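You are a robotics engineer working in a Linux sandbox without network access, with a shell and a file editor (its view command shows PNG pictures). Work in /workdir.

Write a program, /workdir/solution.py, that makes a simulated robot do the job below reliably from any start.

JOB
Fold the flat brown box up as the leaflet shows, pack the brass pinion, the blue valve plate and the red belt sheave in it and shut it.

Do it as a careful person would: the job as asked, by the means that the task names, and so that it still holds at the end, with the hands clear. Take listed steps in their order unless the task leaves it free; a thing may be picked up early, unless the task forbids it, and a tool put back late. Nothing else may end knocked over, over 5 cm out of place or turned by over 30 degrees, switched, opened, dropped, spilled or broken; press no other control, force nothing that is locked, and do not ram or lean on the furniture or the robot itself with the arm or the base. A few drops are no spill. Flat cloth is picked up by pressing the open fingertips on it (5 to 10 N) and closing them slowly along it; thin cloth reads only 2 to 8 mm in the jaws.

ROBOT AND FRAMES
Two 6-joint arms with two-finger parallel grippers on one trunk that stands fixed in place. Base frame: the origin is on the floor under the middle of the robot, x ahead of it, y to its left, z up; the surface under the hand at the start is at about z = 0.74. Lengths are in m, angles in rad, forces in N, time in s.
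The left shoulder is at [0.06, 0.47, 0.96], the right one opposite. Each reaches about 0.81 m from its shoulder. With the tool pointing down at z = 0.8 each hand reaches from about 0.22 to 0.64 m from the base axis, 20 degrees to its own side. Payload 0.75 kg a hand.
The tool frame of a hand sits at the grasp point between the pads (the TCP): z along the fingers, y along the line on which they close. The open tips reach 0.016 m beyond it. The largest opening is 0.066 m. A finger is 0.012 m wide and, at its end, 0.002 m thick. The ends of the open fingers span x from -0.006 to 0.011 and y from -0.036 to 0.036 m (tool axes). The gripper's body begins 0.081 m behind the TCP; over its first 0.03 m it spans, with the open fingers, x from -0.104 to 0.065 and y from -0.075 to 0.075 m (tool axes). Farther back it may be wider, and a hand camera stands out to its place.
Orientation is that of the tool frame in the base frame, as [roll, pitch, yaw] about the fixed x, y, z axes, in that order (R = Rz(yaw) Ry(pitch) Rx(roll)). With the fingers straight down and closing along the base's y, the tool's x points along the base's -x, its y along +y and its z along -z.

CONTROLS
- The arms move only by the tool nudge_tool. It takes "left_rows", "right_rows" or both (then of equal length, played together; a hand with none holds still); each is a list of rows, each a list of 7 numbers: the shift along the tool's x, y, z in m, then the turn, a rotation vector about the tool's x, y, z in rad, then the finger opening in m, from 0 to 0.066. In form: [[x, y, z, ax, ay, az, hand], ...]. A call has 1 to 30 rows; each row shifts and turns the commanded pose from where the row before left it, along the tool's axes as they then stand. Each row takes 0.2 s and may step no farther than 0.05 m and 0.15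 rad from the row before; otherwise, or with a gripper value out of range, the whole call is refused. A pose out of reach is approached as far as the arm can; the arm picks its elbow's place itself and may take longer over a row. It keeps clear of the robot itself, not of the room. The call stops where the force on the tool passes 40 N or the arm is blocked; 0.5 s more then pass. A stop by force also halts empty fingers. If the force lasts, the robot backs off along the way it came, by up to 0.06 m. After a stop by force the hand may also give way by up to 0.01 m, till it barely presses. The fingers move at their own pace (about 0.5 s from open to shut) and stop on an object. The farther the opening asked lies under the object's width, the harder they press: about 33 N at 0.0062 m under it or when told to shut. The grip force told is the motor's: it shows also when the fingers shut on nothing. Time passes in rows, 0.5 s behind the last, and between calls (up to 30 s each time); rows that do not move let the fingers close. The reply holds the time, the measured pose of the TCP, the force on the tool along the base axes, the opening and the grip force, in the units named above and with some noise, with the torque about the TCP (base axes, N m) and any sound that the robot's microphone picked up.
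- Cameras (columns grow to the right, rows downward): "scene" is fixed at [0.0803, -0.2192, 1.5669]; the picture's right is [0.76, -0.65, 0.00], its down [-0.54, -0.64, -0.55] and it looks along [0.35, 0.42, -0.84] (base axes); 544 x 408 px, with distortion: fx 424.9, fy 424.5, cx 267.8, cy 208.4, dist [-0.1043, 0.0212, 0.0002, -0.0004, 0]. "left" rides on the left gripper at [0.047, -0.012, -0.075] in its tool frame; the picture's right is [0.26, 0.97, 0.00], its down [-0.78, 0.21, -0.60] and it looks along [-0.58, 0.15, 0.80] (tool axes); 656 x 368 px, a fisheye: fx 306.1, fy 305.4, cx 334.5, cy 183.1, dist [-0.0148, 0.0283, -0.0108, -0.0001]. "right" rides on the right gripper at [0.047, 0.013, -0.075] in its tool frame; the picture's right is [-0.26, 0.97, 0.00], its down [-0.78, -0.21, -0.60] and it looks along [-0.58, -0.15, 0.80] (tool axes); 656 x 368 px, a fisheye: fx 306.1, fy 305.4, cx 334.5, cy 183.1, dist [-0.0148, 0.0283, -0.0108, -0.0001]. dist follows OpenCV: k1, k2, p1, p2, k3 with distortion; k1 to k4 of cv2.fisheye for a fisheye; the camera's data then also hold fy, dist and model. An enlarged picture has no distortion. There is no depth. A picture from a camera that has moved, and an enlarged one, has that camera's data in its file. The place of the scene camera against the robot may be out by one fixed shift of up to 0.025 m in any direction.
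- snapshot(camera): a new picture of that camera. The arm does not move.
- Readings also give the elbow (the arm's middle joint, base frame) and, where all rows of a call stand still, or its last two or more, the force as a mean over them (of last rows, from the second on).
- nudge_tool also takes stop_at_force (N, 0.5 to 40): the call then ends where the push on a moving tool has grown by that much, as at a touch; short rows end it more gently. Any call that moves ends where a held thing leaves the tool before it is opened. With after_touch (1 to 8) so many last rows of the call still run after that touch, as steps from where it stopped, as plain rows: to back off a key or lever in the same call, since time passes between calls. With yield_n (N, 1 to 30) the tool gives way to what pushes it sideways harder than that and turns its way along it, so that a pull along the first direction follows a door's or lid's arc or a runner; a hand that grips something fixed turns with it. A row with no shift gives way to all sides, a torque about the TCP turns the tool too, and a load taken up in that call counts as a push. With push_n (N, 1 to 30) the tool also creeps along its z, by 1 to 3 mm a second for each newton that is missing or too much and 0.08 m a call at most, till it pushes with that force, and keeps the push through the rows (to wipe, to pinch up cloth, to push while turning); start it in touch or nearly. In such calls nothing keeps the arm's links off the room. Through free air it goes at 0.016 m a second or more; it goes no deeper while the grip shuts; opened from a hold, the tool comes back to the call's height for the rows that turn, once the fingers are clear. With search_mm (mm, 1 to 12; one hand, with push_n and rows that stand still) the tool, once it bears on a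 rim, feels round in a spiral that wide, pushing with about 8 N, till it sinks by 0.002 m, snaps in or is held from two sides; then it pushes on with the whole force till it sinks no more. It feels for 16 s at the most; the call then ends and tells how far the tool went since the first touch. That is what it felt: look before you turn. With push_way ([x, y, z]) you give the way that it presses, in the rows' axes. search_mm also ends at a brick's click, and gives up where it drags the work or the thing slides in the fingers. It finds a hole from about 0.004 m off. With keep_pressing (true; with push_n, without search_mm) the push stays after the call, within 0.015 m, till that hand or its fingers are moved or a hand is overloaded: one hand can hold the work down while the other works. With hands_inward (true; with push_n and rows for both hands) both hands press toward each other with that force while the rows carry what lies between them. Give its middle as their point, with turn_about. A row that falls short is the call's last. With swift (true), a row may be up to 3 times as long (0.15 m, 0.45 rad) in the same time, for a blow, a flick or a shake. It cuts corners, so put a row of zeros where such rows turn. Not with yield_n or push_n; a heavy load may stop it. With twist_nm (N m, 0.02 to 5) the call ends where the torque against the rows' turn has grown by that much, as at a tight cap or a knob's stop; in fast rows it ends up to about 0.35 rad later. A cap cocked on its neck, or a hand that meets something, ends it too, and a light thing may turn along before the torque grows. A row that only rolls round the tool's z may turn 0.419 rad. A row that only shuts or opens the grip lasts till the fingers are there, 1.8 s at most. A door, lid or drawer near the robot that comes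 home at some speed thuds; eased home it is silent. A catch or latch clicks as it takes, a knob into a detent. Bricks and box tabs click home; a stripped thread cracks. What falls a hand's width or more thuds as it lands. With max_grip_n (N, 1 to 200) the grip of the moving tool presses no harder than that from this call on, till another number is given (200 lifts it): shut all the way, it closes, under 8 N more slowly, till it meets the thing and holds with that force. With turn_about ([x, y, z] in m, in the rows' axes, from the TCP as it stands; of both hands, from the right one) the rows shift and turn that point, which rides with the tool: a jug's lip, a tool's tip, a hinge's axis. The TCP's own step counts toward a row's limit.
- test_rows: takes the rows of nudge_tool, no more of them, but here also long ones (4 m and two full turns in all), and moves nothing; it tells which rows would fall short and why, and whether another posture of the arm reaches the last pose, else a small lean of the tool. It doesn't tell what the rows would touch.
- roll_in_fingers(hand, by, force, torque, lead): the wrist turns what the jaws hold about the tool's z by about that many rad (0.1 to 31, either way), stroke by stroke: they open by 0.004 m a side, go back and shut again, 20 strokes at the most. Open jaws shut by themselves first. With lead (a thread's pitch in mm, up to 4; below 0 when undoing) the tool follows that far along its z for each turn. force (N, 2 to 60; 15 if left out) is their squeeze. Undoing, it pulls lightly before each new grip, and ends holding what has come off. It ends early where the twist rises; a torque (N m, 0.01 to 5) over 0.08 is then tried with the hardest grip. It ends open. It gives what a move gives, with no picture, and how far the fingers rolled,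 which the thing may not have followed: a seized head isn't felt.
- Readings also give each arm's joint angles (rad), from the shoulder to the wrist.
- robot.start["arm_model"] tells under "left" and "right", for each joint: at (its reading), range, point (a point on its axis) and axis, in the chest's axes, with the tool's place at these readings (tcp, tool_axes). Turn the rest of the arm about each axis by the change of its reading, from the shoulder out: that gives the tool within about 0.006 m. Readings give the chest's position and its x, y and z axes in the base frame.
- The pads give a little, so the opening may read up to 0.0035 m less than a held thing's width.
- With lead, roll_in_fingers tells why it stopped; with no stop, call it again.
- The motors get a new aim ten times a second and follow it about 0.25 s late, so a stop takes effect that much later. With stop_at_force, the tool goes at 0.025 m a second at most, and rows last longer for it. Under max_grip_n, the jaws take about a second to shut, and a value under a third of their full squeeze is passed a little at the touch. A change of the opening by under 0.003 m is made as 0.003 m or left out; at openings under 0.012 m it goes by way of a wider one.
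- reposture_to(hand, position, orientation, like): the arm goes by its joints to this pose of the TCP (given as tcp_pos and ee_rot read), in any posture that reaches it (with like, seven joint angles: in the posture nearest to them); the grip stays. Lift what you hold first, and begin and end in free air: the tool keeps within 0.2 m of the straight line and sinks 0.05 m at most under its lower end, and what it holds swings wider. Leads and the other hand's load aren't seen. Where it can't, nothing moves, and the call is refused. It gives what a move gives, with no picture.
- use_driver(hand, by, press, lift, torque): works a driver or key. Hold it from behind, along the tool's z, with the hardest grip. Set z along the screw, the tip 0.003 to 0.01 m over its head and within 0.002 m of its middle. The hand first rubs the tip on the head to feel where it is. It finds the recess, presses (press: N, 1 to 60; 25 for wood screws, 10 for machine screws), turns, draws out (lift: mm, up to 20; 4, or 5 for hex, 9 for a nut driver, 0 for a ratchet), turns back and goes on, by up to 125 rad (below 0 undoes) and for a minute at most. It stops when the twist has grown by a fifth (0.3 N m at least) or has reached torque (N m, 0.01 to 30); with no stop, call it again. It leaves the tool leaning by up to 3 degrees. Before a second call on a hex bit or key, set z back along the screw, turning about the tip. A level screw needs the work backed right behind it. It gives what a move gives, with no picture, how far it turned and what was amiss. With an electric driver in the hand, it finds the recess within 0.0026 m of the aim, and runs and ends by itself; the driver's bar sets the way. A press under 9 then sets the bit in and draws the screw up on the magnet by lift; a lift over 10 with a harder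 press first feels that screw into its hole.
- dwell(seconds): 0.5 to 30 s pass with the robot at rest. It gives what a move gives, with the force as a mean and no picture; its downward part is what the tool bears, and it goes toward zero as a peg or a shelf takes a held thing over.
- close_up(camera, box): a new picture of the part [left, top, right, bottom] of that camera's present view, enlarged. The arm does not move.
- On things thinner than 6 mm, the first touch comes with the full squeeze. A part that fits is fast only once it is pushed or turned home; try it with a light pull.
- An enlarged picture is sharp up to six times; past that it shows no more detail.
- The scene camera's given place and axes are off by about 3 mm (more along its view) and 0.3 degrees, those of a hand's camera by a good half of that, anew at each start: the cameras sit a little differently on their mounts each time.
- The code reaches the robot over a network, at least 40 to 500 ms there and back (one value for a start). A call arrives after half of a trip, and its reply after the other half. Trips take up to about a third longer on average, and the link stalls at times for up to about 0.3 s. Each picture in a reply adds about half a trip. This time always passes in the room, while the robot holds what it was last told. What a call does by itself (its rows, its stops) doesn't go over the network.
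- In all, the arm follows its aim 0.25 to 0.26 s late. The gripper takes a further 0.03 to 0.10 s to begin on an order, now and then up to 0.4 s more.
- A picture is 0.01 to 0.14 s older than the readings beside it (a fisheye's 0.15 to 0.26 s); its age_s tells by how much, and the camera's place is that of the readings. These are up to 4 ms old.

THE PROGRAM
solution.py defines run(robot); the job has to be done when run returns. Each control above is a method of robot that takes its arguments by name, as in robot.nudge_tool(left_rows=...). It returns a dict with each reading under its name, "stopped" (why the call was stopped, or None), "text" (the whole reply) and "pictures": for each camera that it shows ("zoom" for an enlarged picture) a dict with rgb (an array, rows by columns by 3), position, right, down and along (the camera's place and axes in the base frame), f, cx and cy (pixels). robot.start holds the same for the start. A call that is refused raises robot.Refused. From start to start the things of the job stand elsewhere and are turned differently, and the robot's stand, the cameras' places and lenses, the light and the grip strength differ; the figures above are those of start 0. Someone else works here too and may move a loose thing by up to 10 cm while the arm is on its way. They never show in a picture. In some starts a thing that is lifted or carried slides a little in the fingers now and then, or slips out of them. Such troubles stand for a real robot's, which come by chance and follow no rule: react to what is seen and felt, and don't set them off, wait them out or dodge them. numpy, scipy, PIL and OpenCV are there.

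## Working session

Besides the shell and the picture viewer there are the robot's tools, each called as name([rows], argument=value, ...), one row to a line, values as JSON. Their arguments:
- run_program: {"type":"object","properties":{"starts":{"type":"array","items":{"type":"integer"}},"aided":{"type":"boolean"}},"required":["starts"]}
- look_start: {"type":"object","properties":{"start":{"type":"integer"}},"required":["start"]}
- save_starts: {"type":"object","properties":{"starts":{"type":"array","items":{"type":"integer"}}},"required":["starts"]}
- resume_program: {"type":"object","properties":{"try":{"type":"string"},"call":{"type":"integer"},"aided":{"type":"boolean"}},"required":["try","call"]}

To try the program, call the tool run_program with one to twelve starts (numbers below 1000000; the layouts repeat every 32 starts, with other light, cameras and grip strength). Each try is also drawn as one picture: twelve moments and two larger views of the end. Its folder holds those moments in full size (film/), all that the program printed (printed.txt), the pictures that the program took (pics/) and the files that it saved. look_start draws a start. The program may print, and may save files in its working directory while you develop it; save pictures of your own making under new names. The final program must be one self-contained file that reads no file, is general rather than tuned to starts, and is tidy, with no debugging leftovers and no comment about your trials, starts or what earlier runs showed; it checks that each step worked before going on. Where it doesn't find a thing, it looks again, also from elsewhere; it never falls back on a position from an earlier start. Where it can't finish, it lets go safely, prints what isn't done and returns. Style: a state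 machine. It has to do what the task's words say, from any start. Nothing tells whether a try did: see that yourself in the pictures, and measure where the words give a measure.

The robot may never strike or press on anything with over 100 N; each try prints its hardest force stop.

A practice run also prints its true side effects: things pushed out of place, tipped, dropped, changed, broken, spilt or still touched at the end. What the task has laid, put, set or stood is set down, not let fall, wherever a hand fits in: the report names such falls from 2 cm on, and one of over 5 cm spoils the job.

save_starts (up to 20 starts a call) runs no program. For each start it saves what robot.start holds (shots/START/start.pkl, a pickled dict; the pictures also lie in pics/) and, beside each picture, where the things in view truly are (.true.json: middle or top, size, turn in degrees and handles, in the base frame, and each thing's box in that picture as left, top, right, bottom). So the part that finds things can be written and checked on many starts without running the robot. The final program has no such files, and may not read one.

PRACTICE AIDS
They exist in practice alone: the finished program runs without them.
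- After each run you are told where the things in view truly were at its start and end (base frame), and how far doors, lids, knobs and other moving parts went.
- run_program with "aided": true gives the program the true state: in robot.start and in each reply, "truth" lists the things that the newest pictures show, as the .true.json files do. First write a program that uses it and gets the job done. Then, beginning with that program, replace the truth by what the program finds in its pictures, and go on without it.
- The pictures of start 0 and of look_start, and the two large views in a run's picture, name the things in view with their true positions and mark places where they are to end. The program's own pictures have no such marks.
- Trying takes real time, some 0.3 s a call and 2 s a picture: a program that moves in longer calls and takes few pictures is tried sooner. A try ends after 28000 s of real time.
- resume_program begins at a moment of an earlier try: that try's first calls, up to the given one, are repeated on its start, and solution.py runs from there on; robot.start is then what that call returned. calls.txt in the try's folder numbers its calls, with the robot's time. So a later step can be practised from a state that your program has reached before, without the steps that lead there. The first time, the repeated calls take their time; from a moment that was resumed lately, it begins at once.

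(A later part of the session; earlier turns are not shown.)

```bash
cd /workdir; ls; ls dev; wc -l dev/*.py; cat dev/10_math.py dev/20_box.py dev/30_arm.py
```

```text
__pycache__
dev
pics
runs
shots
solution.py
start0
10_math.py
20_box.py
30_arm.py
40_sight.py
50_job.py
dbg.py
dry.py
geo.py
harness.py
load.py
mk
mont.py
old
out
   56 dev/10_math.py
  126 dev/20_box.py
  196 dev/30_arm.py
  244 dev/40_sight.py
  244 dev/50_job.py
   18 dev/dbg.py
   30 dev/dry.py
   38 dev/geo.py
   77 dev/harness.py
    8 dev/load.py
   11 dev/mont.py
 1048 total
"""Folds the flat mailer box, packs three parts in it and shuts it."""
from collections import namedtuple

import cv2
import numpy as np
from scipy.ndimage import map_coordinates
from scipy.spatial.transform import Rotation

TABLE = 0.74
UP = np.array([0.0, 0.0, 1.0])


class Trouble(Exception):
    """A step did not work out."""


def unit(v):
    v = np.asarray(v, float)
    return v / np.linalg.norm(v, axis=-1, keepdims=True)


def rotation(vector):
    return Rotation.from_rotvec(vector).as_matrix()


def rotvec(matrix):
    return Rotation.from_matrix(matrix).as_rotvec()


def rz(a):
    c, s = np.cos(a), np.sin(a)
    return np.array([[c, -s, 0], [s, c, 0], [0, 0, 1.0]])


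def ry(a):
    c, s = np.cos(a), np.sin(a)
    return np.array([[c, 0, s], [0, 1.0, 0], [-s, 0, c]])


def sin(degrees):
    return np.sin(np.radians(degrees))


def cos(degrees):
    return np.cos(np.radians(degrees))


def wrap(a):
    return (a + np.pi) % (2 * np.pi) - np.pi


def tool_axes(along, closing):
    """Tool orientation with the fingers along one direction, closing as nearly as may be along the other."""
    z = unit(along)
    y = unit(closing - z * np.dot(closing, z))
    return np.stack([np.cross(y, z), y, z], 1)


# The blank: outlines in mm in the frame of its base (u across, v toward the lid, w up)

HALF = 0.0015
SIDE = [(91.5, -75), (136.5, -75), (136.5, 75), (91.5, 75)]
FRONT_EAR = [(94, -73.5), (94, -133), (125, -133), (135, -113), (135, -73.5)]
BACK_EAR = [(94, 73.5), (135, 73.5), (135, 105), (125, 125.5), (94, 125.5)]
WING = [(86, 127.5), (92, 129), (98, 132), (107, 140.5), (116, 152.5), (124.5, 168), (124.5, 244), (86, 258)]


def mirrored(outline):
    return [(-u, v) for u, v in outline[::-1]]


def symmetric(half):
    return half + mirrored(half)


# name: parent, a point on the crease, the axis about which it folds up, outline
PANELS = {
    "base": (None, (0, 0), (0, 0), symmetric([(91.5, -76.5), (91.5, 76.5)])),
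    "far side": ("base", (91.5, 0), (0, -1), SIDE),
    "near side": ("base", (-91.5, 0), (0, 1), mirrored(SIDE)),
    "far front ear": ("far side", (0, -73.5), (-1, 0), FRONT_EAR),
    "near front ear": ("near side", (0, -73.5), (-1, 0), mirrored(FRONT_EAR)),
    "far back ear": ("far side", (0, 73.5), (1, 0), BACK_EAR),
    "near back ear": ("near side", (0, 73.5), (1, 0), mirrored(BACK_EAR)),
    "front wall": ("base", (0, -76.5), (-1, 0), symmetric([(93, -123), (93, -83), (91.5, -76.5)])),
    "wall top": ("front wall", (0, -121.5), (-1, 0), symmetric([(88.5, -128.2), (88.5, -121.5)])),
    "inner wall": ("wall top", (0, -128.2), (-1, 0),
                   symmetric([(33, -172.5), (34, -176), (66, -176), (67, -172.5), (85.5, -172.5), (88.5, -128.2)])),
    "back wall": ("base", (0, 76.5), (1, 0), symmetric([(91.5, 76.5), (91.5, 123)])),
    "lid": ("back wall", (0, 121.5), (1, 0), symmetric([(88, 121.5), (88, 266.5)])),
    "far wing": ("lid", (86, 0), (0, -1), WING),
    "near wing": ("lid", (-86, 0), (0, 1), mirrored(WING)),
    "flap": ("lid", (0, 265), (1, 0), symmetric([(83, 265), (71, 302)])),
}
NAMES = list(PANELS)
CREASES = NAMES[1:]


def carried_by(name):
    """The creases between a panel and the base."""
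    return [] if name == "base" else [name] + carried_by(PANELS[name][0])


def outline_samples(spacing=3.0):
    rows = []
    for index, name in enumerate(NAMES):
        corners = np.array(PANELS[name][3], float)
        for a, b in zip(corners, np.roll(corners, -1, 0)):
            length = np.linalg.norm(b - a)
            t = (b - a) / length
            rows += [(index, *(a + t * s), t[1], -t[0]) for s in np.arange(2, length - 1.9, spacing)]
    rows = np.array(rows)
    flat = np.zeros(len(rows))
    return rows[:, 0].astype(int), np.c_[rows[:, 1:3] / 1000, flat], np.c_[rows[:, 3:], flat]


def panel_raster(name):
    """The panel drawn at two pixels a mm, with the middle of the base at row 400 and column 300."""
    image = np.zeros((1040, 600), np.uint8)
    cv2.fillPoly(image, [np.int32((np.array(PANELS[name][3]) * 2 + (300, 400)) * 16)], 1, shift=4)
    return image.astype(bool)


EDGE_PANEL, EDGE_POINT, EDGE_NORMAL = outline_samples()
RASTERS = [panel_raster(name) for name in NAMES]
CARRIES = np.array([[crease in carried_by(name) for crease in CREASES] for name in NAMES])


class Box:
    """Where the box is and how far each crease is folded (degrees)."""

    def __init__(self, x=0.0, y=0.0, yaw=0.0):
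        self.origin = np.array([x, y, TABLE + HALF])
        self.axes = rz(yaw)
        self.angle = dict.fromkeys(CREASES, 0.0)

    @property
    def yaw(self):
        return np.arctan2(self.axes[1, 0], self.axes[0, 0])

    def copy(self, angles=()):
        other = Box()
        other.origin, other.axes, other.angle = self.origin.copy(), self.axes.copy(), {**self.angle, **dict(angles)}
        return other

    def frame(self, name):
        """Rotation and shift that take a panel from the flat blank to its place."""
        if name == "base":
            return self.axes, self.origin
        parent, pivot, axis, _ = PANELS[name]
        axes, shift = self.frame(parent)
        pivot = np.array([*pivot, 0]) / 1000
        turned = axes @ rotation(np.array([*axis, 0]) * np.radians(self.angle[name]))
        return turned, shift + (axes - turned) @ pivot

    def at(self, u, v, w):
        """The place at u and v from the middle of the base and w over its underside, in mm."""
        return self.origin + self.axes @ (np.array([u, v, w]) / 1000 - HALF * UP)

    def local(self, point):
        return (self.axes.T @ (point - self.origin) + HALF * UP) * 1000

    def way(self, u, v, w):
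        return self.axes @ np.array([u, v, w], float)

    def on(self, name, u, v, w=0.0):
        """The place of a point of the blank, w mm off the panel's middle toward its inner face."""
        axes, shift = self.frame(name)
        return shift + axes @ np.array([u, v, w]) / 1000

    def cast(self, eye, rays):
        """For each ray from the eye: the nearest panel that it hits (or -1) and how far along the ray."""
        hit, depth = np.full(len(rays), -1), np.full(len(rays), np.inf)
        for index, name in enumerate(NAMES):
            axes, shift = self.frame(name)
            start, way = axes.T @ (eye - shift), rays @ axes
            for height in (-HALF, 0, HALF):
                far = (height - start[2]) / (way[:, 2] + 1e-12)
                cell = np.rint(np.clip((start[:2] + way[:, :2] * far[:, None]) * 2000 + (300, 400), 0, (599, 1039)))
                met = RASTERS[index][cell[:, 1].astype(int), cell[:, 0].astype(int)] & (far > 0) & (far < depth)
                hit[met], depth[met] = index, far[met]
        return hit, depth


# The arms. A pose is that of the point where the shut fingertips meet.

UPPER_ARM, BEND, FOREARM, HAND = 0.30586, 0.1961, 0.300, 0.1997
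TIP = np.array([0.0025, 0.0, 0.016])
OPEN = 0.066
LOWEST = np.array([-3.0, -1.75, 0.40, -3.0, -1.78, -3.0])
HIGHEST = np.array([3.0, 1.20, 3.00, 3.0, 2.14, 3.0])
STIFFNESS = np.array([73.0, 280.0, 215.0, 58.0, 85.0, 25.0])
FRICTION = np.array([4.0, 12.0, 8.0, 3.0, 3.0, 5.0]) / 1000
SAG = np.array([0.0, -17.0, -6.0, 0.0, 0.0, 0.0]) / 1000

Step = namedtuple("Step", "q opening force")


class OutOfReach(Trouble):
    pass


class Arm:
    """One arm: its kinematics, what is known of its errors, and the steps that it is to take next."""

    def __init__(self, name, reply):
        self.name = name
        self.side = 1 if name == "left" else -1
        self.shoulder = np.array([0.06, 0.47 * self.side, reply["chest position"][2]])
        self.signs = np.array([-1, 1, 1, -1, 1, -1.0]) if name == "left" else np.ones(6)
        self.offset, self.shift, self.bias = np.zeros(6), np.zeros(3), SAG.copy()
        self.read(reply)
        self.anchor(self.opening)

    def chain(self, q):
        """Fingertip pose and Jacobian of a faultless arm."""
        waist = rz(q[0])
        elbow = self.shoulder + waist @ ry(q[1] + BEND)[:, 2] * UPPER_ARM
        forearm = waist @ ry(q[1] + q[2])
        wrist = elbow + forearm[:, 2] * FOREARM
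        rolled = forearm @ rz(q[3])
        axes = rolled @ ry(q[4]) @ rz(q[5])
        tip = wrist + axes @ (TIP + HAND * UP)
        turns = np.array([UP, waist[:, 1], waist[:, 1], forearm[:, 2], rolled[:, 1], axes[:, 2]])
        points = np.array([self.shoulder, self.shoulder, elbow, wrist, wrist, wrist])
        return tip, axes, np.vstack([np.cross(turns, tip - points).T, turns.T])

    def place(self, q):
        """The true pose at these joint readings."""
        tip, axes, _ = self.chain(q + self.offset)
        return tip + self.shift, axes

    def solve(self, tip, axes, near):
        """The joint readings, nearest to those given, at which the true pose is this one."""
        d = tip - self.shift - axes @ (TIP + HAND * UP) - self.shoulder
        c = (d @ d - UPPER_ARM ** 2 - FOREARM ** 2) / (2 * UPPER_ARM * FOREARM)
        if abs(c) > 1:
            raise OutOfReach(f"the {self.name} arm does not reach {np.round(tip, 3)}")
        bend = np.arccos(c)
        q1 = np.arctan2(d[1], d[0])
        q2 = np.arctan2(np.hypot(d[0], d[1]), d[2]) - np.arctan2(FOREARM * np.sin(bend), UPPER_ARM + FOREARM * c) - BEND
        m = (rz(q1) @ ry(q2 + bend + BEND)).T @ axes
        q4, q5, q6 = np.arctan2(m[1, 2], m[0, 2]), np.arccos(np.clip(m[2, 2], -1, 1)), np.arctan2(m[2, 1], -m[2, 0])
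        both = wrap(np.array([[q1, q2, bend + BEND, q4, q5, q6],
                              [q1, q2, bend + BEND, q4 + np.pi, -q5, q6 + np.pi]]) - self.offset)
        q = min(both, key=lambda q: np.abs(q - near).sum())
        if (q < LOWEST).any() or (q > HIGHEST).any():
            raise OutOfReach(f"the {self.name} arm meets a joint limit at {np.round(tip, 3)}")
        return q

    def read(self, reply):
        """Blends the readings of the joints and of the tool into one set of joint angles."""
        joints = reply[self.name + "_joint angles"]
        q = np.array(joints[:2] + joints[3:]) * self.signs
        tip, axes, jacobian = self.chain(q)
        told = Rotation.from_euler("xyz", reply[self.name + "_ee_rot"]).as_matrix()
        miss = np.r_[reply[self.name + "_tcp_pos"] + axes @ TIP - tip, rotvec(told @ axes.T)]
        weight = 1 / np.array([0.0003] * 3 + [0.002] * 3)
        system = np.vstack([jacobian * weight[:, None], np.eye(6) / 0.0007])
        self.q = q + np.linalg.lstsq(system, np.r_[miss * weight, np.zeros(6)], rcond=None)[0]
        self.opening = reply[self.name + "_gripper_width"]
        self.force = np.array(reply[self.name + "_contact_force"])

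    def anchor(self, opening):
        """The robot's own aim now is the pose that it reads."""
        self.aim, self.way, self.steps = self.q.copy(), np.zeros(6), []
        self.done = Step(self.q.copy(), min(opening, OPEN), np.zeros(3))

    @property
    def last(self):
        return self.steps[-1] if self.steps else self.done

    @property
    def pose(self):
        return self.place(self.q)

    @property
    def target(self):
        return self.place(self.last.q)

    def line(self, tip=None, axes=None, opening=None, force=None, pace=0.02, rows=1):
        """Queues a straight move, pace m a row. The force is what the tool is to press with at its end."""
        first = self.last
        start, was = self.target
        tip, axes = start if tip is None else np.asarray(tip), was if axes is None else axes
        opening = first.opening if opening is None else opening
        force = first.force if force is None else np.asarray(force, float)
        turn = rotvec(was.T @ axes)
        rows = max(rows, int(np.ceil(max(np.linalg.norm(tip - start), 0.25 * np.linalg.norm(turn)) / pace)))
        for share in np.arange(1, rows + 1) / rows:
            q = self.solve(start + (tip - start) * share, was @ rotation(turn * share), self.last.q)
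            self.steps.append(Step(q, opening, first.force + (force - first.force) * share))

    def swing(self, tip, axes, opening=None):
        """Queues a move by the joints that eases to its end."""
        first = self.last
        q = self.solve(tip, axes, first.q * [1, 1, 1, 0.3, 0, 0.3] + [0, 0, 0, 0, 1, 0])
        probes = [self.chain(first.q + (q - first.q) * share) for share in np.linspace(0, 1, 9)]
        rows = 2 + int(8 * max(max(np.linalg.norm(b[0] - a[0]) / 0.042, np.linalg.norm(rotvec(a[1].T @ b[1])) / 0.13)
                               for a, b in zip(probes, probes[1:])))
        shares = np.cumsum(np.minimum(np.arange(rows, 0, -1) ** 2, 6))
        self.steps += [Step(first.q + (q - first.q) * share, first.opening if opening is None else opening, np.zeros(3))
                       for share in shares / shares[-1]]

    def wait(self, rows=1, opening=None):
        self.steps += [self.last if opening is None else self.last._replace(opening=opening)] * rows

    def command(self, step):
        """The joint aims that bring the arm to a step against its friction, its sag and the load."""
        self.way = np.clip(self.way + (step.q - self.done.q) / 0.001, -1, 1)
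        self.done = step
        load = self.chain(step.q)[2][:3].T @ step.force
        return step.q + self.bias + FRICTION * self.way + load / STIFFNESS

    def row(self, aim, opening):
        (tip, axes, _), (new_tip, new_axes, _) = self.chain(self.aim), self.chain(aim)
        self.aim = aim
        shift = axes.T @ (new_tip - new_axes @ TIP - tip) + TIP
        return [*map(float, shift), *map(float, rotvec(axes.T @ new_axes)), float(np.clip(opening, 0, OPEN))]

    def parts(self, aim):
        """Into how many rows the way to this aim has to be cut."""
        (tip, axes, _), (new_tip, new_axes, _) = self.chain(self.aim), self.chain(aim)
        return 1 + int(max(np.linalg.norm(new_tip - tip) / 0.045, np.linalg.norm(rotvec(axes.T @ new_axes)) / 0.14))


class Arms:
    """Plays the queued steps of both arms together."""

    def __init__(self, robot):
        self.robot, self.reply = robot, robot.start
        self.left, self.right = self.both = Arm("left", robot.start), Arm("right", robot.start)

    def take(self, reply):
        self.reply = reply
        for arm in self.both:
            arm.read(reply)

    def level(self):
        """Lets the arm with fewer steps wait for the other."""
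        longest = max(len(arm.steps) for arm in self.both)
        for arm in self.both:
            arm.wait(longest - len(arm.steps))

    def play(self, **options):
        moving = [arm for arm in self.both if arm.steps]
        self.level()
        rows = {arm: [] for arm in moving}
        for steps in zip(*[arm.steps for arm in moving]):
            aims = [arm.command(step) for arm, step in zip(moving, steps)]
            for left in range(max(arm.parts(aim) for arm, aim in zip(moving, aims)), 0, -1):
                for arm, aim, step in zip(moving, aims, steps):
                    rows[arm].append(arm.row(arm.aim + (aim - arm.aim) / left, step.opening))
        for arm in self.both:
            arm.steps = []
        self.sounds = ""
        for first in range(0, len(rows[moving[0]]) if moving else 0, 30):
            self.take(self.robot.nudge_tool(**{arm.name + "_rows": rows[arm][first:first + 30] for arm in moving}, **options))
            text = self.reply["text"]
            self.sounds += "".join(line for line in text.splitlines() if "sound" in line or "heard" in line)
            if self.reply["stopped"] or "out of reach" in text or "would meet" in text:
                for arm in moving:
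                    arm.anchor(rows[arm][first][6])
                raise Trouble(f"a move was cut short: {self.reply['stopped'] or text[-200:]}")

    def settle(self, *arms, within=0.0008, tries=3):
        """Plays what is queued, then corrects free arms until they stand at their last step."""
        self.play()
        for _ in range(tries):
            for arm in arms:
                if np.linalg.norm(arm.pose[0] - arm.target[0]) > within:
                    miss = arm.done.q - arm.q
                    arm.bias = np.clip(arm.bias + miss, -0.05, 0.05)
                    arm.way = np.clip(arm.way + miss / 0.002, -1, 1)
                    arm.wait(2)
            if not any(arm.steps for arm in arms):
                return
            self.play()
```

```bash
cd /workdir; cat dev/40_sight.py
```

```text
# Sight: the box's outline in the pictures tells its place, its creases and the errors of the arms

BOX, FOLDS = slice(0, 6), slice(6, 20)
JOINTS = {"left": slice(20, 26), "right": slice(35, 41)}
SHIFT = {"left": slice(26, 29), "right": slice(41, 44)}
MOUNT = {"left": slice(29, 35), "right": slice(44, 50), "scene": slice(50, 56)}
BLUR = slice(56, 62)
AREA = np.array([[0.15, -0.55], [0.85, 0.75]])


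def balanced(picture):
    """The picture without its colour cast, as told by the robot's own dark grey parts."""
    rgb = cv2.GaussianBlur(np.asarray(picture, np.float32), (0, 0), 0.7)
    bright, clipped = rgb.mean(2), rgb[..., 0] > 245
    grey = rgb[(bright > 12) & (bright < np.clip(np.percentile(bright, 30), 30, 70))]
    grey = grey[np.ptp(grey, axis=1) < 0.45 * grey.mean(1)]
    if len(grey) > 500:
        rgb /= np.median(grey / grey.mean(1, keepdims=True), 0) ** 0.85
    red, green, blue = rgb.transpose(2, 0, 1)
    red[clipped] = np.maximum(red, green + 0.67 * (green - blue))[clipped]
    return rgb


class View:
    """A picture with the place of its camera."""

    def __init__(self, picture, camera, arm=None):
        self.picture, self.camera, self.arm = picture, camera, arm
        self.q = arm.q.copy() if arm else None
        self.told = (np.array(picture["position"]), Rotation.from_matrix(
            np.stack([picture["right"], picture["down"], picture["along"]], 1)).as_matrix())
        self.eye, self.axes = self.told
        self.rgb = balanced(picture["rgb"])
        red, green, blue = self.rgb.transpose(2, 0, 1)
        self.bright, self.warmth = self.rgb.mean(2), np.log((red + 5) / (blue + 5))
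        self.yellowness = (green - blue) / np.maximum(red - blue, 1)
        self.card = (self.warmth > 0.22) & (self.warmth < 0.8) & (np.abs(self.yellowness - 0.6) < 0.25) & (self.bright > 35)
        self.table = (self.warmth < -0.04) & (self.warmth > -0.45) & (self.bright > 45)

    def correct(self, mount):
        """Puts the camera where the errors of its arm and of its mount say that it is."""
        self.eye, self.axes = self.told
        if self.arm:
            (read_tip, read_axes, _), (tip, axes) = self.arm.chain(self.q), self.arm.place(self.q)
            turn = axes @ read_axes.T
            self.eye, self.axes = tip + turn @ (self.eye - read_tip), turn @ self.axes
        self.eye, self.axes = self.eye + self.axes @ mount[:3], self.axes @ rotation(mount[3:])

    def project(self, points):
        x, y, z = np.moveaxis((points - self.eye) @ self.axes, -1, 0)
        model, k = self.picture.get("model"), self.picture.get("dist")
        if model == "fisheye":
            r = np.hypot(x, y) + 1e-12
            t = np.arctan2(r, z)
            scale = t * np.polyval([*k[::-1], 1], np.minimum(t, 1.4) ** 2) / r
            a, b = x * scale, y * scale
        else:
            a, b = x / np.maximum(z, 1e-3), y / np.maximum(z, 1e-3)
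            if model == "radial":
                r2 = np.minimum(a * a + b * b, 1.5)
                scale = np.polyval([k[4], k[1], k[0], 1], r2)
                a, b = (a * scale + 2 * k[2] * a * b + k[3] * (r2 + 2 * a * a),
                        b * scale + k[2] * (r2 + 2 * b * b) + 2 * k[3] * a * b)
        f = self.picture["f"]
        return np.stack([f * a + self.picture["cx"], self.picture.get("fy", f) * b + self.picture["cy"]], -1)

    def plan(self, image, height, cell):
        """The picture as seen from straight above on a level plane: rows along x, columns along y."""
        x, y = np.meshgrid(*(np.arange(a, b, cell) for a, b in zip(*AREA)), indexing="ij")
        points = np.stack([x, y, np.full(x.shape, height)], -1)
        return self.sample(image, self.project(points), 0) * (unit(points - self.eye) @ self.axes[:, 2] > 0.4)

    @staticmethod
    def sample(image, pixels, outside=np.nan):
        return map_coordinates(image.astype(np.float32), [pixels[..., 1], pixels[..., 0]], order=1, cval=outside)


def twist(about, axes):
    """What shifts along these axes and turns round them through a point do, as shifts and turns about the origin."""
    return np.block([[axes, np.cross(about, axes.T).T], [np.zeros((3, 3)), axes]])


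class Tracker:
    """A Kalman filter over the box and the errors of arms and cameras, fed with the box's edges."""

    def __init__(self, arms):
        self.arms, self.box = arms, Box()
        self.mount = {camera: np.zeros(6) for camera in MOUNT}
        spread = np.zeros(BLUR.stop)
        for hand in JOINTS:
            spread[JOINTS[hand]] = [0.012, 0.012, 0.015, 0.05, 0.05, 0.05]
            spread[SHIFT[hand]] = 0.002
            spread[MOUNT[hand]] = [0.0015] * 3 + [0.003] * 3
        spread[MOUNT["scene"]] = [0.012] * 3 + [0.005] * 3
        self.covariance = np.diag(spread ** 2)

    def forget(self, indices, spread):
        self.covariance[indices, :] = self.covariance[:, indices] = 0
        self.covariance[indices, indices] = np.square(spread)

    def loosen(self, mm=2.0, degrees=1.0):
        """The box may have slid; it lies flat on the table."""
        self.box.origin[2], self.box.axes = TABLE + HALF, rz(self.box.yaw)
        self.covariance[[0, 1, 5], [0, 1, 5]] += np.array([mm / 1000, mm / 1000, np.radians(degrees)]) ** 2
        self.forget([2, 3, 4], [0.0001, 0.001, 0.001])

    def expect(self, crease, degrees, spread):
        self.box.angle[crease] = degrees
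        self.forget([FOLDS.start + CREASES.index(crease)], [np.radians(spread)])

    def doubt(self, crease):
        index = FOLDS.start + CREASES.index(crease)
        return np.degrees(np.sqrt(self.covariance[index, index]))

    def apply(self, change):
        self.box.origin = self.box.origin + change[:3]
        self.box.axes = rotation(change[3:6]) @ self.box.axes
        for crease, turn in zip(CREASES, change[FOLDS]):
            self.box.angle[crease] += np.degrees(turn)
        for arm in self.arms.both:
            arm.offset = arm.offset + change[JOINTS[arm.name]]
            arm.shift = arm.shift + change[SHIFT[arm.name]]
        for camera in MOUNT:
            self.mount[camera] = self.mount[camera] + change[MOUNT[camera]]

    def influence(self, view, points, panels, gradient):
        """How each unknown changes a pixel measure that has this gradient at these points of the box."""
        wrench = np.c_[gradient, np.cross(points, gradient)]
        rows = np.zeros((len(points), BLUR.stop))
        rows[:, BOX] = wrench @ twist(self.box.origin, np.eye(3))
        for index, crease in enumerate(CREASES):
            _, pivot, axis, _ = PANELS[crease]
            axis = self.box.frame(crease)[0] @ [*axis, 0]
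            rows[:, FOLDS.start + index] = wrench @ np.r_[np.cross(self.box.on(crease, *pivot), axis), axis]
        rows[:, FOLDS] *= CARRIES[panels]
        rows[:, MOUNT[view.camera]] = rows[:, BLUR] = -wrench @ twist(view.eye, view.axes)
        if view.arm:
            tip, _, jacobian = view.arm.chain(view.q + view.arm.offset)
            rows[:, JOINTS[view.camera]] = -wrench @ twist(tip, np.eye(3)) @ jacobian
            rows[:, SHIFT[view.camera]] = -gradient
        return rows

    def outline(self, view):
        """The points where the box should stand against the background, and the picture's normal there."""
        frames = [self.box.frame(name) for name in NAMES]
        axes, shifts = np.array([f[0] for f in frames])[EDGE_PANEL], np.array([f[1] for f in frames])[EDGE_PANEL]
        points = np.einsum("nij,nj->ni", axes, EDGE_POINT) + shifts
        outward, face = np.einsum("nij,nj->ni", axes, EDGE_NORMAL), axes[:, :, 2]
        rays = points - view.eye
        corner = np.sign((rays * face).sum(1) * (rays * outward).sum(1))[:, None]
        points = points - corner * HALF * face
        rays = points - view.eye
        across = unit(np.cross(rays, np.cross(face, outward)))
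        across *= np.sign((across * (outward - corner * face)).sum(1))[:, None]
        margin = 3 * np.linalg.norm(rays, axis=1)[:, None] / view.picture["f"]
        free = (self.box.cast(view.eye, rays + across * margin)[0] < 0) & (rays @ view.axes[:, 2] > 0.01)
        points, across, tangent = points[free], across[free], np.cross(face, outward)[free]
        pixels = view.project(points)
        slopes = np.stack([(view.project(points + step) - pixels) * 1e5 for step in np.eye(3) / 1e5], 2)
        normal = unit(np.einsum("nij,nj->ni", slopes, tangent)[:, ::-1] * (1, -1) + 1e-9)
        gradient = np.einsum("ni,nij->nj", normal, slopes)
        sign = np.sign((gradient * across).sum(1))[:, None]
        return points, EDGE_PANEL[free], pixels, normal * sign, gradient * sign

    @staticmethod
    def edges(view, pixels, normal, reach):
        """How far along each normal the card gives way to the background, and where it does so at all."""
        steps = np.arange(-np.ceil(reach.max()) - 4, np.ceil(reach.max()) + 4.1, 0.5)
        line = pixels[:, None] + steps[None, :, None] * normal[:, None]
        contrast, card, warmth, bright = (view.sample(image, line) for image in (
            view.rgb[..., 0] - view.rgb[..., 2], view.card, view.warmth, view.bright))
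        fall = np.nan_to_num(contrast[:, 5:-7] - contrast[:, 7:-5])
        near = np.abs(steps[6:-6]) / reach[:, None]
        lit = bright[:, 12:] / (bright[:, :-12] + 1)
        behind = (warmth[:, 12:] < -0.04) & (lit > 0.3) | (warmth[:, 12:] < 0.12) & (lit > 0.55)
        fits = (card[:, :-12] > 0.5) & behind & (near <= 1)
        score = np.where(fits, fall * (1 - 0.5 * near), 0)
        each, best = np.arange(len(pixels)), np.clip(score.argmax(1), 1, score.shape[1] - 2)
        a, b, c = fall[each, best - 1], fall[each, best], fall[each, best + 1]
        return steps[6:-6][best] + 0.25 * np.clip((a - c) / (a - 2 * b + c - 1e-6), -1, 1), score[each, best] > 4

    def search(self, view, turn=180):
        """The box whose flat panels best cover the card that the picture shows, and the share that they cover."""
        cell, middle = 0.004, 85
        evidence = view.plan(view.card.astype(np.float32) - view.table, TABLE + 2 * HALF, cell).astype(np.float32)
        best = (-np.inf, None)
        for yaw in self.box.yaw + np.radians(np.arange(-turn, turn, 3)):
            flat, whole = np.zeros((2, 2 * middle + 1, 2 * middle + 1), np.uint8)
            for name in NAMES:
                corners = np.array(PANELS[name][3]) @ rz(yaw)[:2, :2].T / 1000 / cell + middle
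                lying = all(abs(self.box.angle[crease]) < 20 for crease in carried_by(name))
                for image in (flat, whole) if lying else (whole,):
                    cv2.fillPoly(image, [np.int32(corners[:, ::-1] * 16)], 1, shift=4)
            rim = cv2.dilate(flat, np.ones((9, 9))) > whole
            score = cv2.filter2D(evidence, -1, flat.astype(np.float32) - rim, borderType=cv2.BORDER_CONSTANT) / flat.sum()
            if score.max() > best[0]:
                best = score.max(), Box(*(AREA[0] + cell * np.array(np.unravel_index(score.argmax(), score.shape))), yaw)
        return best[1], best[0]

    def leap(self, view, seen):
        """The likeliest change of the unknowns that puts the box where a search saw it."""
        spots = [(u, v, 3) for u in (-90, 90) for v in (-120, 0, 120, 240)]
        points, goals = (np.array([box.at(*spot) for spot in spots]) for box in (self.box, seen))
        rows, misses = [], []
        for point, goal in zip(points, goals):
            ray = unit(goal - view.eye)
            across = np.eye(3) - np.outer(ray, ray)
            rows.append(self.influence(view, np.array([point] * 3), [0] * 3, across))
            misses.append(across @ (goal - point))
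        rows, misses = np.vstack(rows), np.concatenate(misses)
        gain = self.covariance @ rows.T
        return gain @ np.linalg.solve(rows @ gain + 0.008 ** 2 * np.eye(len(rows)), misses)

    def update(self, view, wide=False):
        """Fits the model to a picture. Returns how many points of its outline lie on an edge there."""
        view.correct(self.mount[view.camera])
        seen, share = self.search(view, 45) if wide else (None, 0)
        self.forget(list(range(BLUR.start, BLUR.stop)), [0.0003] * 3 + [0.0015] * 3)
        prior = self.covariance + 1e-14 * np.eye(BLUR.stop)
        information, change = np.linalg.inv(prior), self.leap(view, seen) if share > 0.2 else np.zeros(BLUR.stop)
        self.apply(change)
        for limit in (30, 30, 20, 12, 8, 5, 3, 2.5):
            view.correct(self.mount[view.camera] + change[BLUR])
            points, panels, pixels, normal, gradient = self.outline(view)
            rows = self.influence(view, points, panels, gradient)
            reach = np.clip(3 * np.sqrt(((rows @ prior) * rows).sum(1)), 2.5, limit)
            miss, found = self.edges(view, pixels, normal, reach) if len(points) else (reach, reach < 0)
            if found.sum() < 12:
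                self.apply(-change)
                return 0
            rows, miss, step = rows[found], miss[found], np.zeros(BLUR.stop)
            for floor in (max(0.5, limit / 4), max(0.5, limit / 8), 0.5, 0.5, 0.5):
                left = miss - rows @ step
                scale = max(floor, 1.5 * np.median(np.abs(left)))
                weight = 0.25 / (scale ** 2 + left ** 2)
                total = information + rows.T @ (rows * weight[:, None])
                step = np.linalg.solve(total, rows.T @ (weight * miss) - information @ change)
            self.apply(step)
            change = change + step
        self.covariance = np.linalg.inv(total)
        view.correct(self.mount[view.camera] + change[BLUR])
        return int((np.abs(miss - rows @ step) < 1.0).sum())
```

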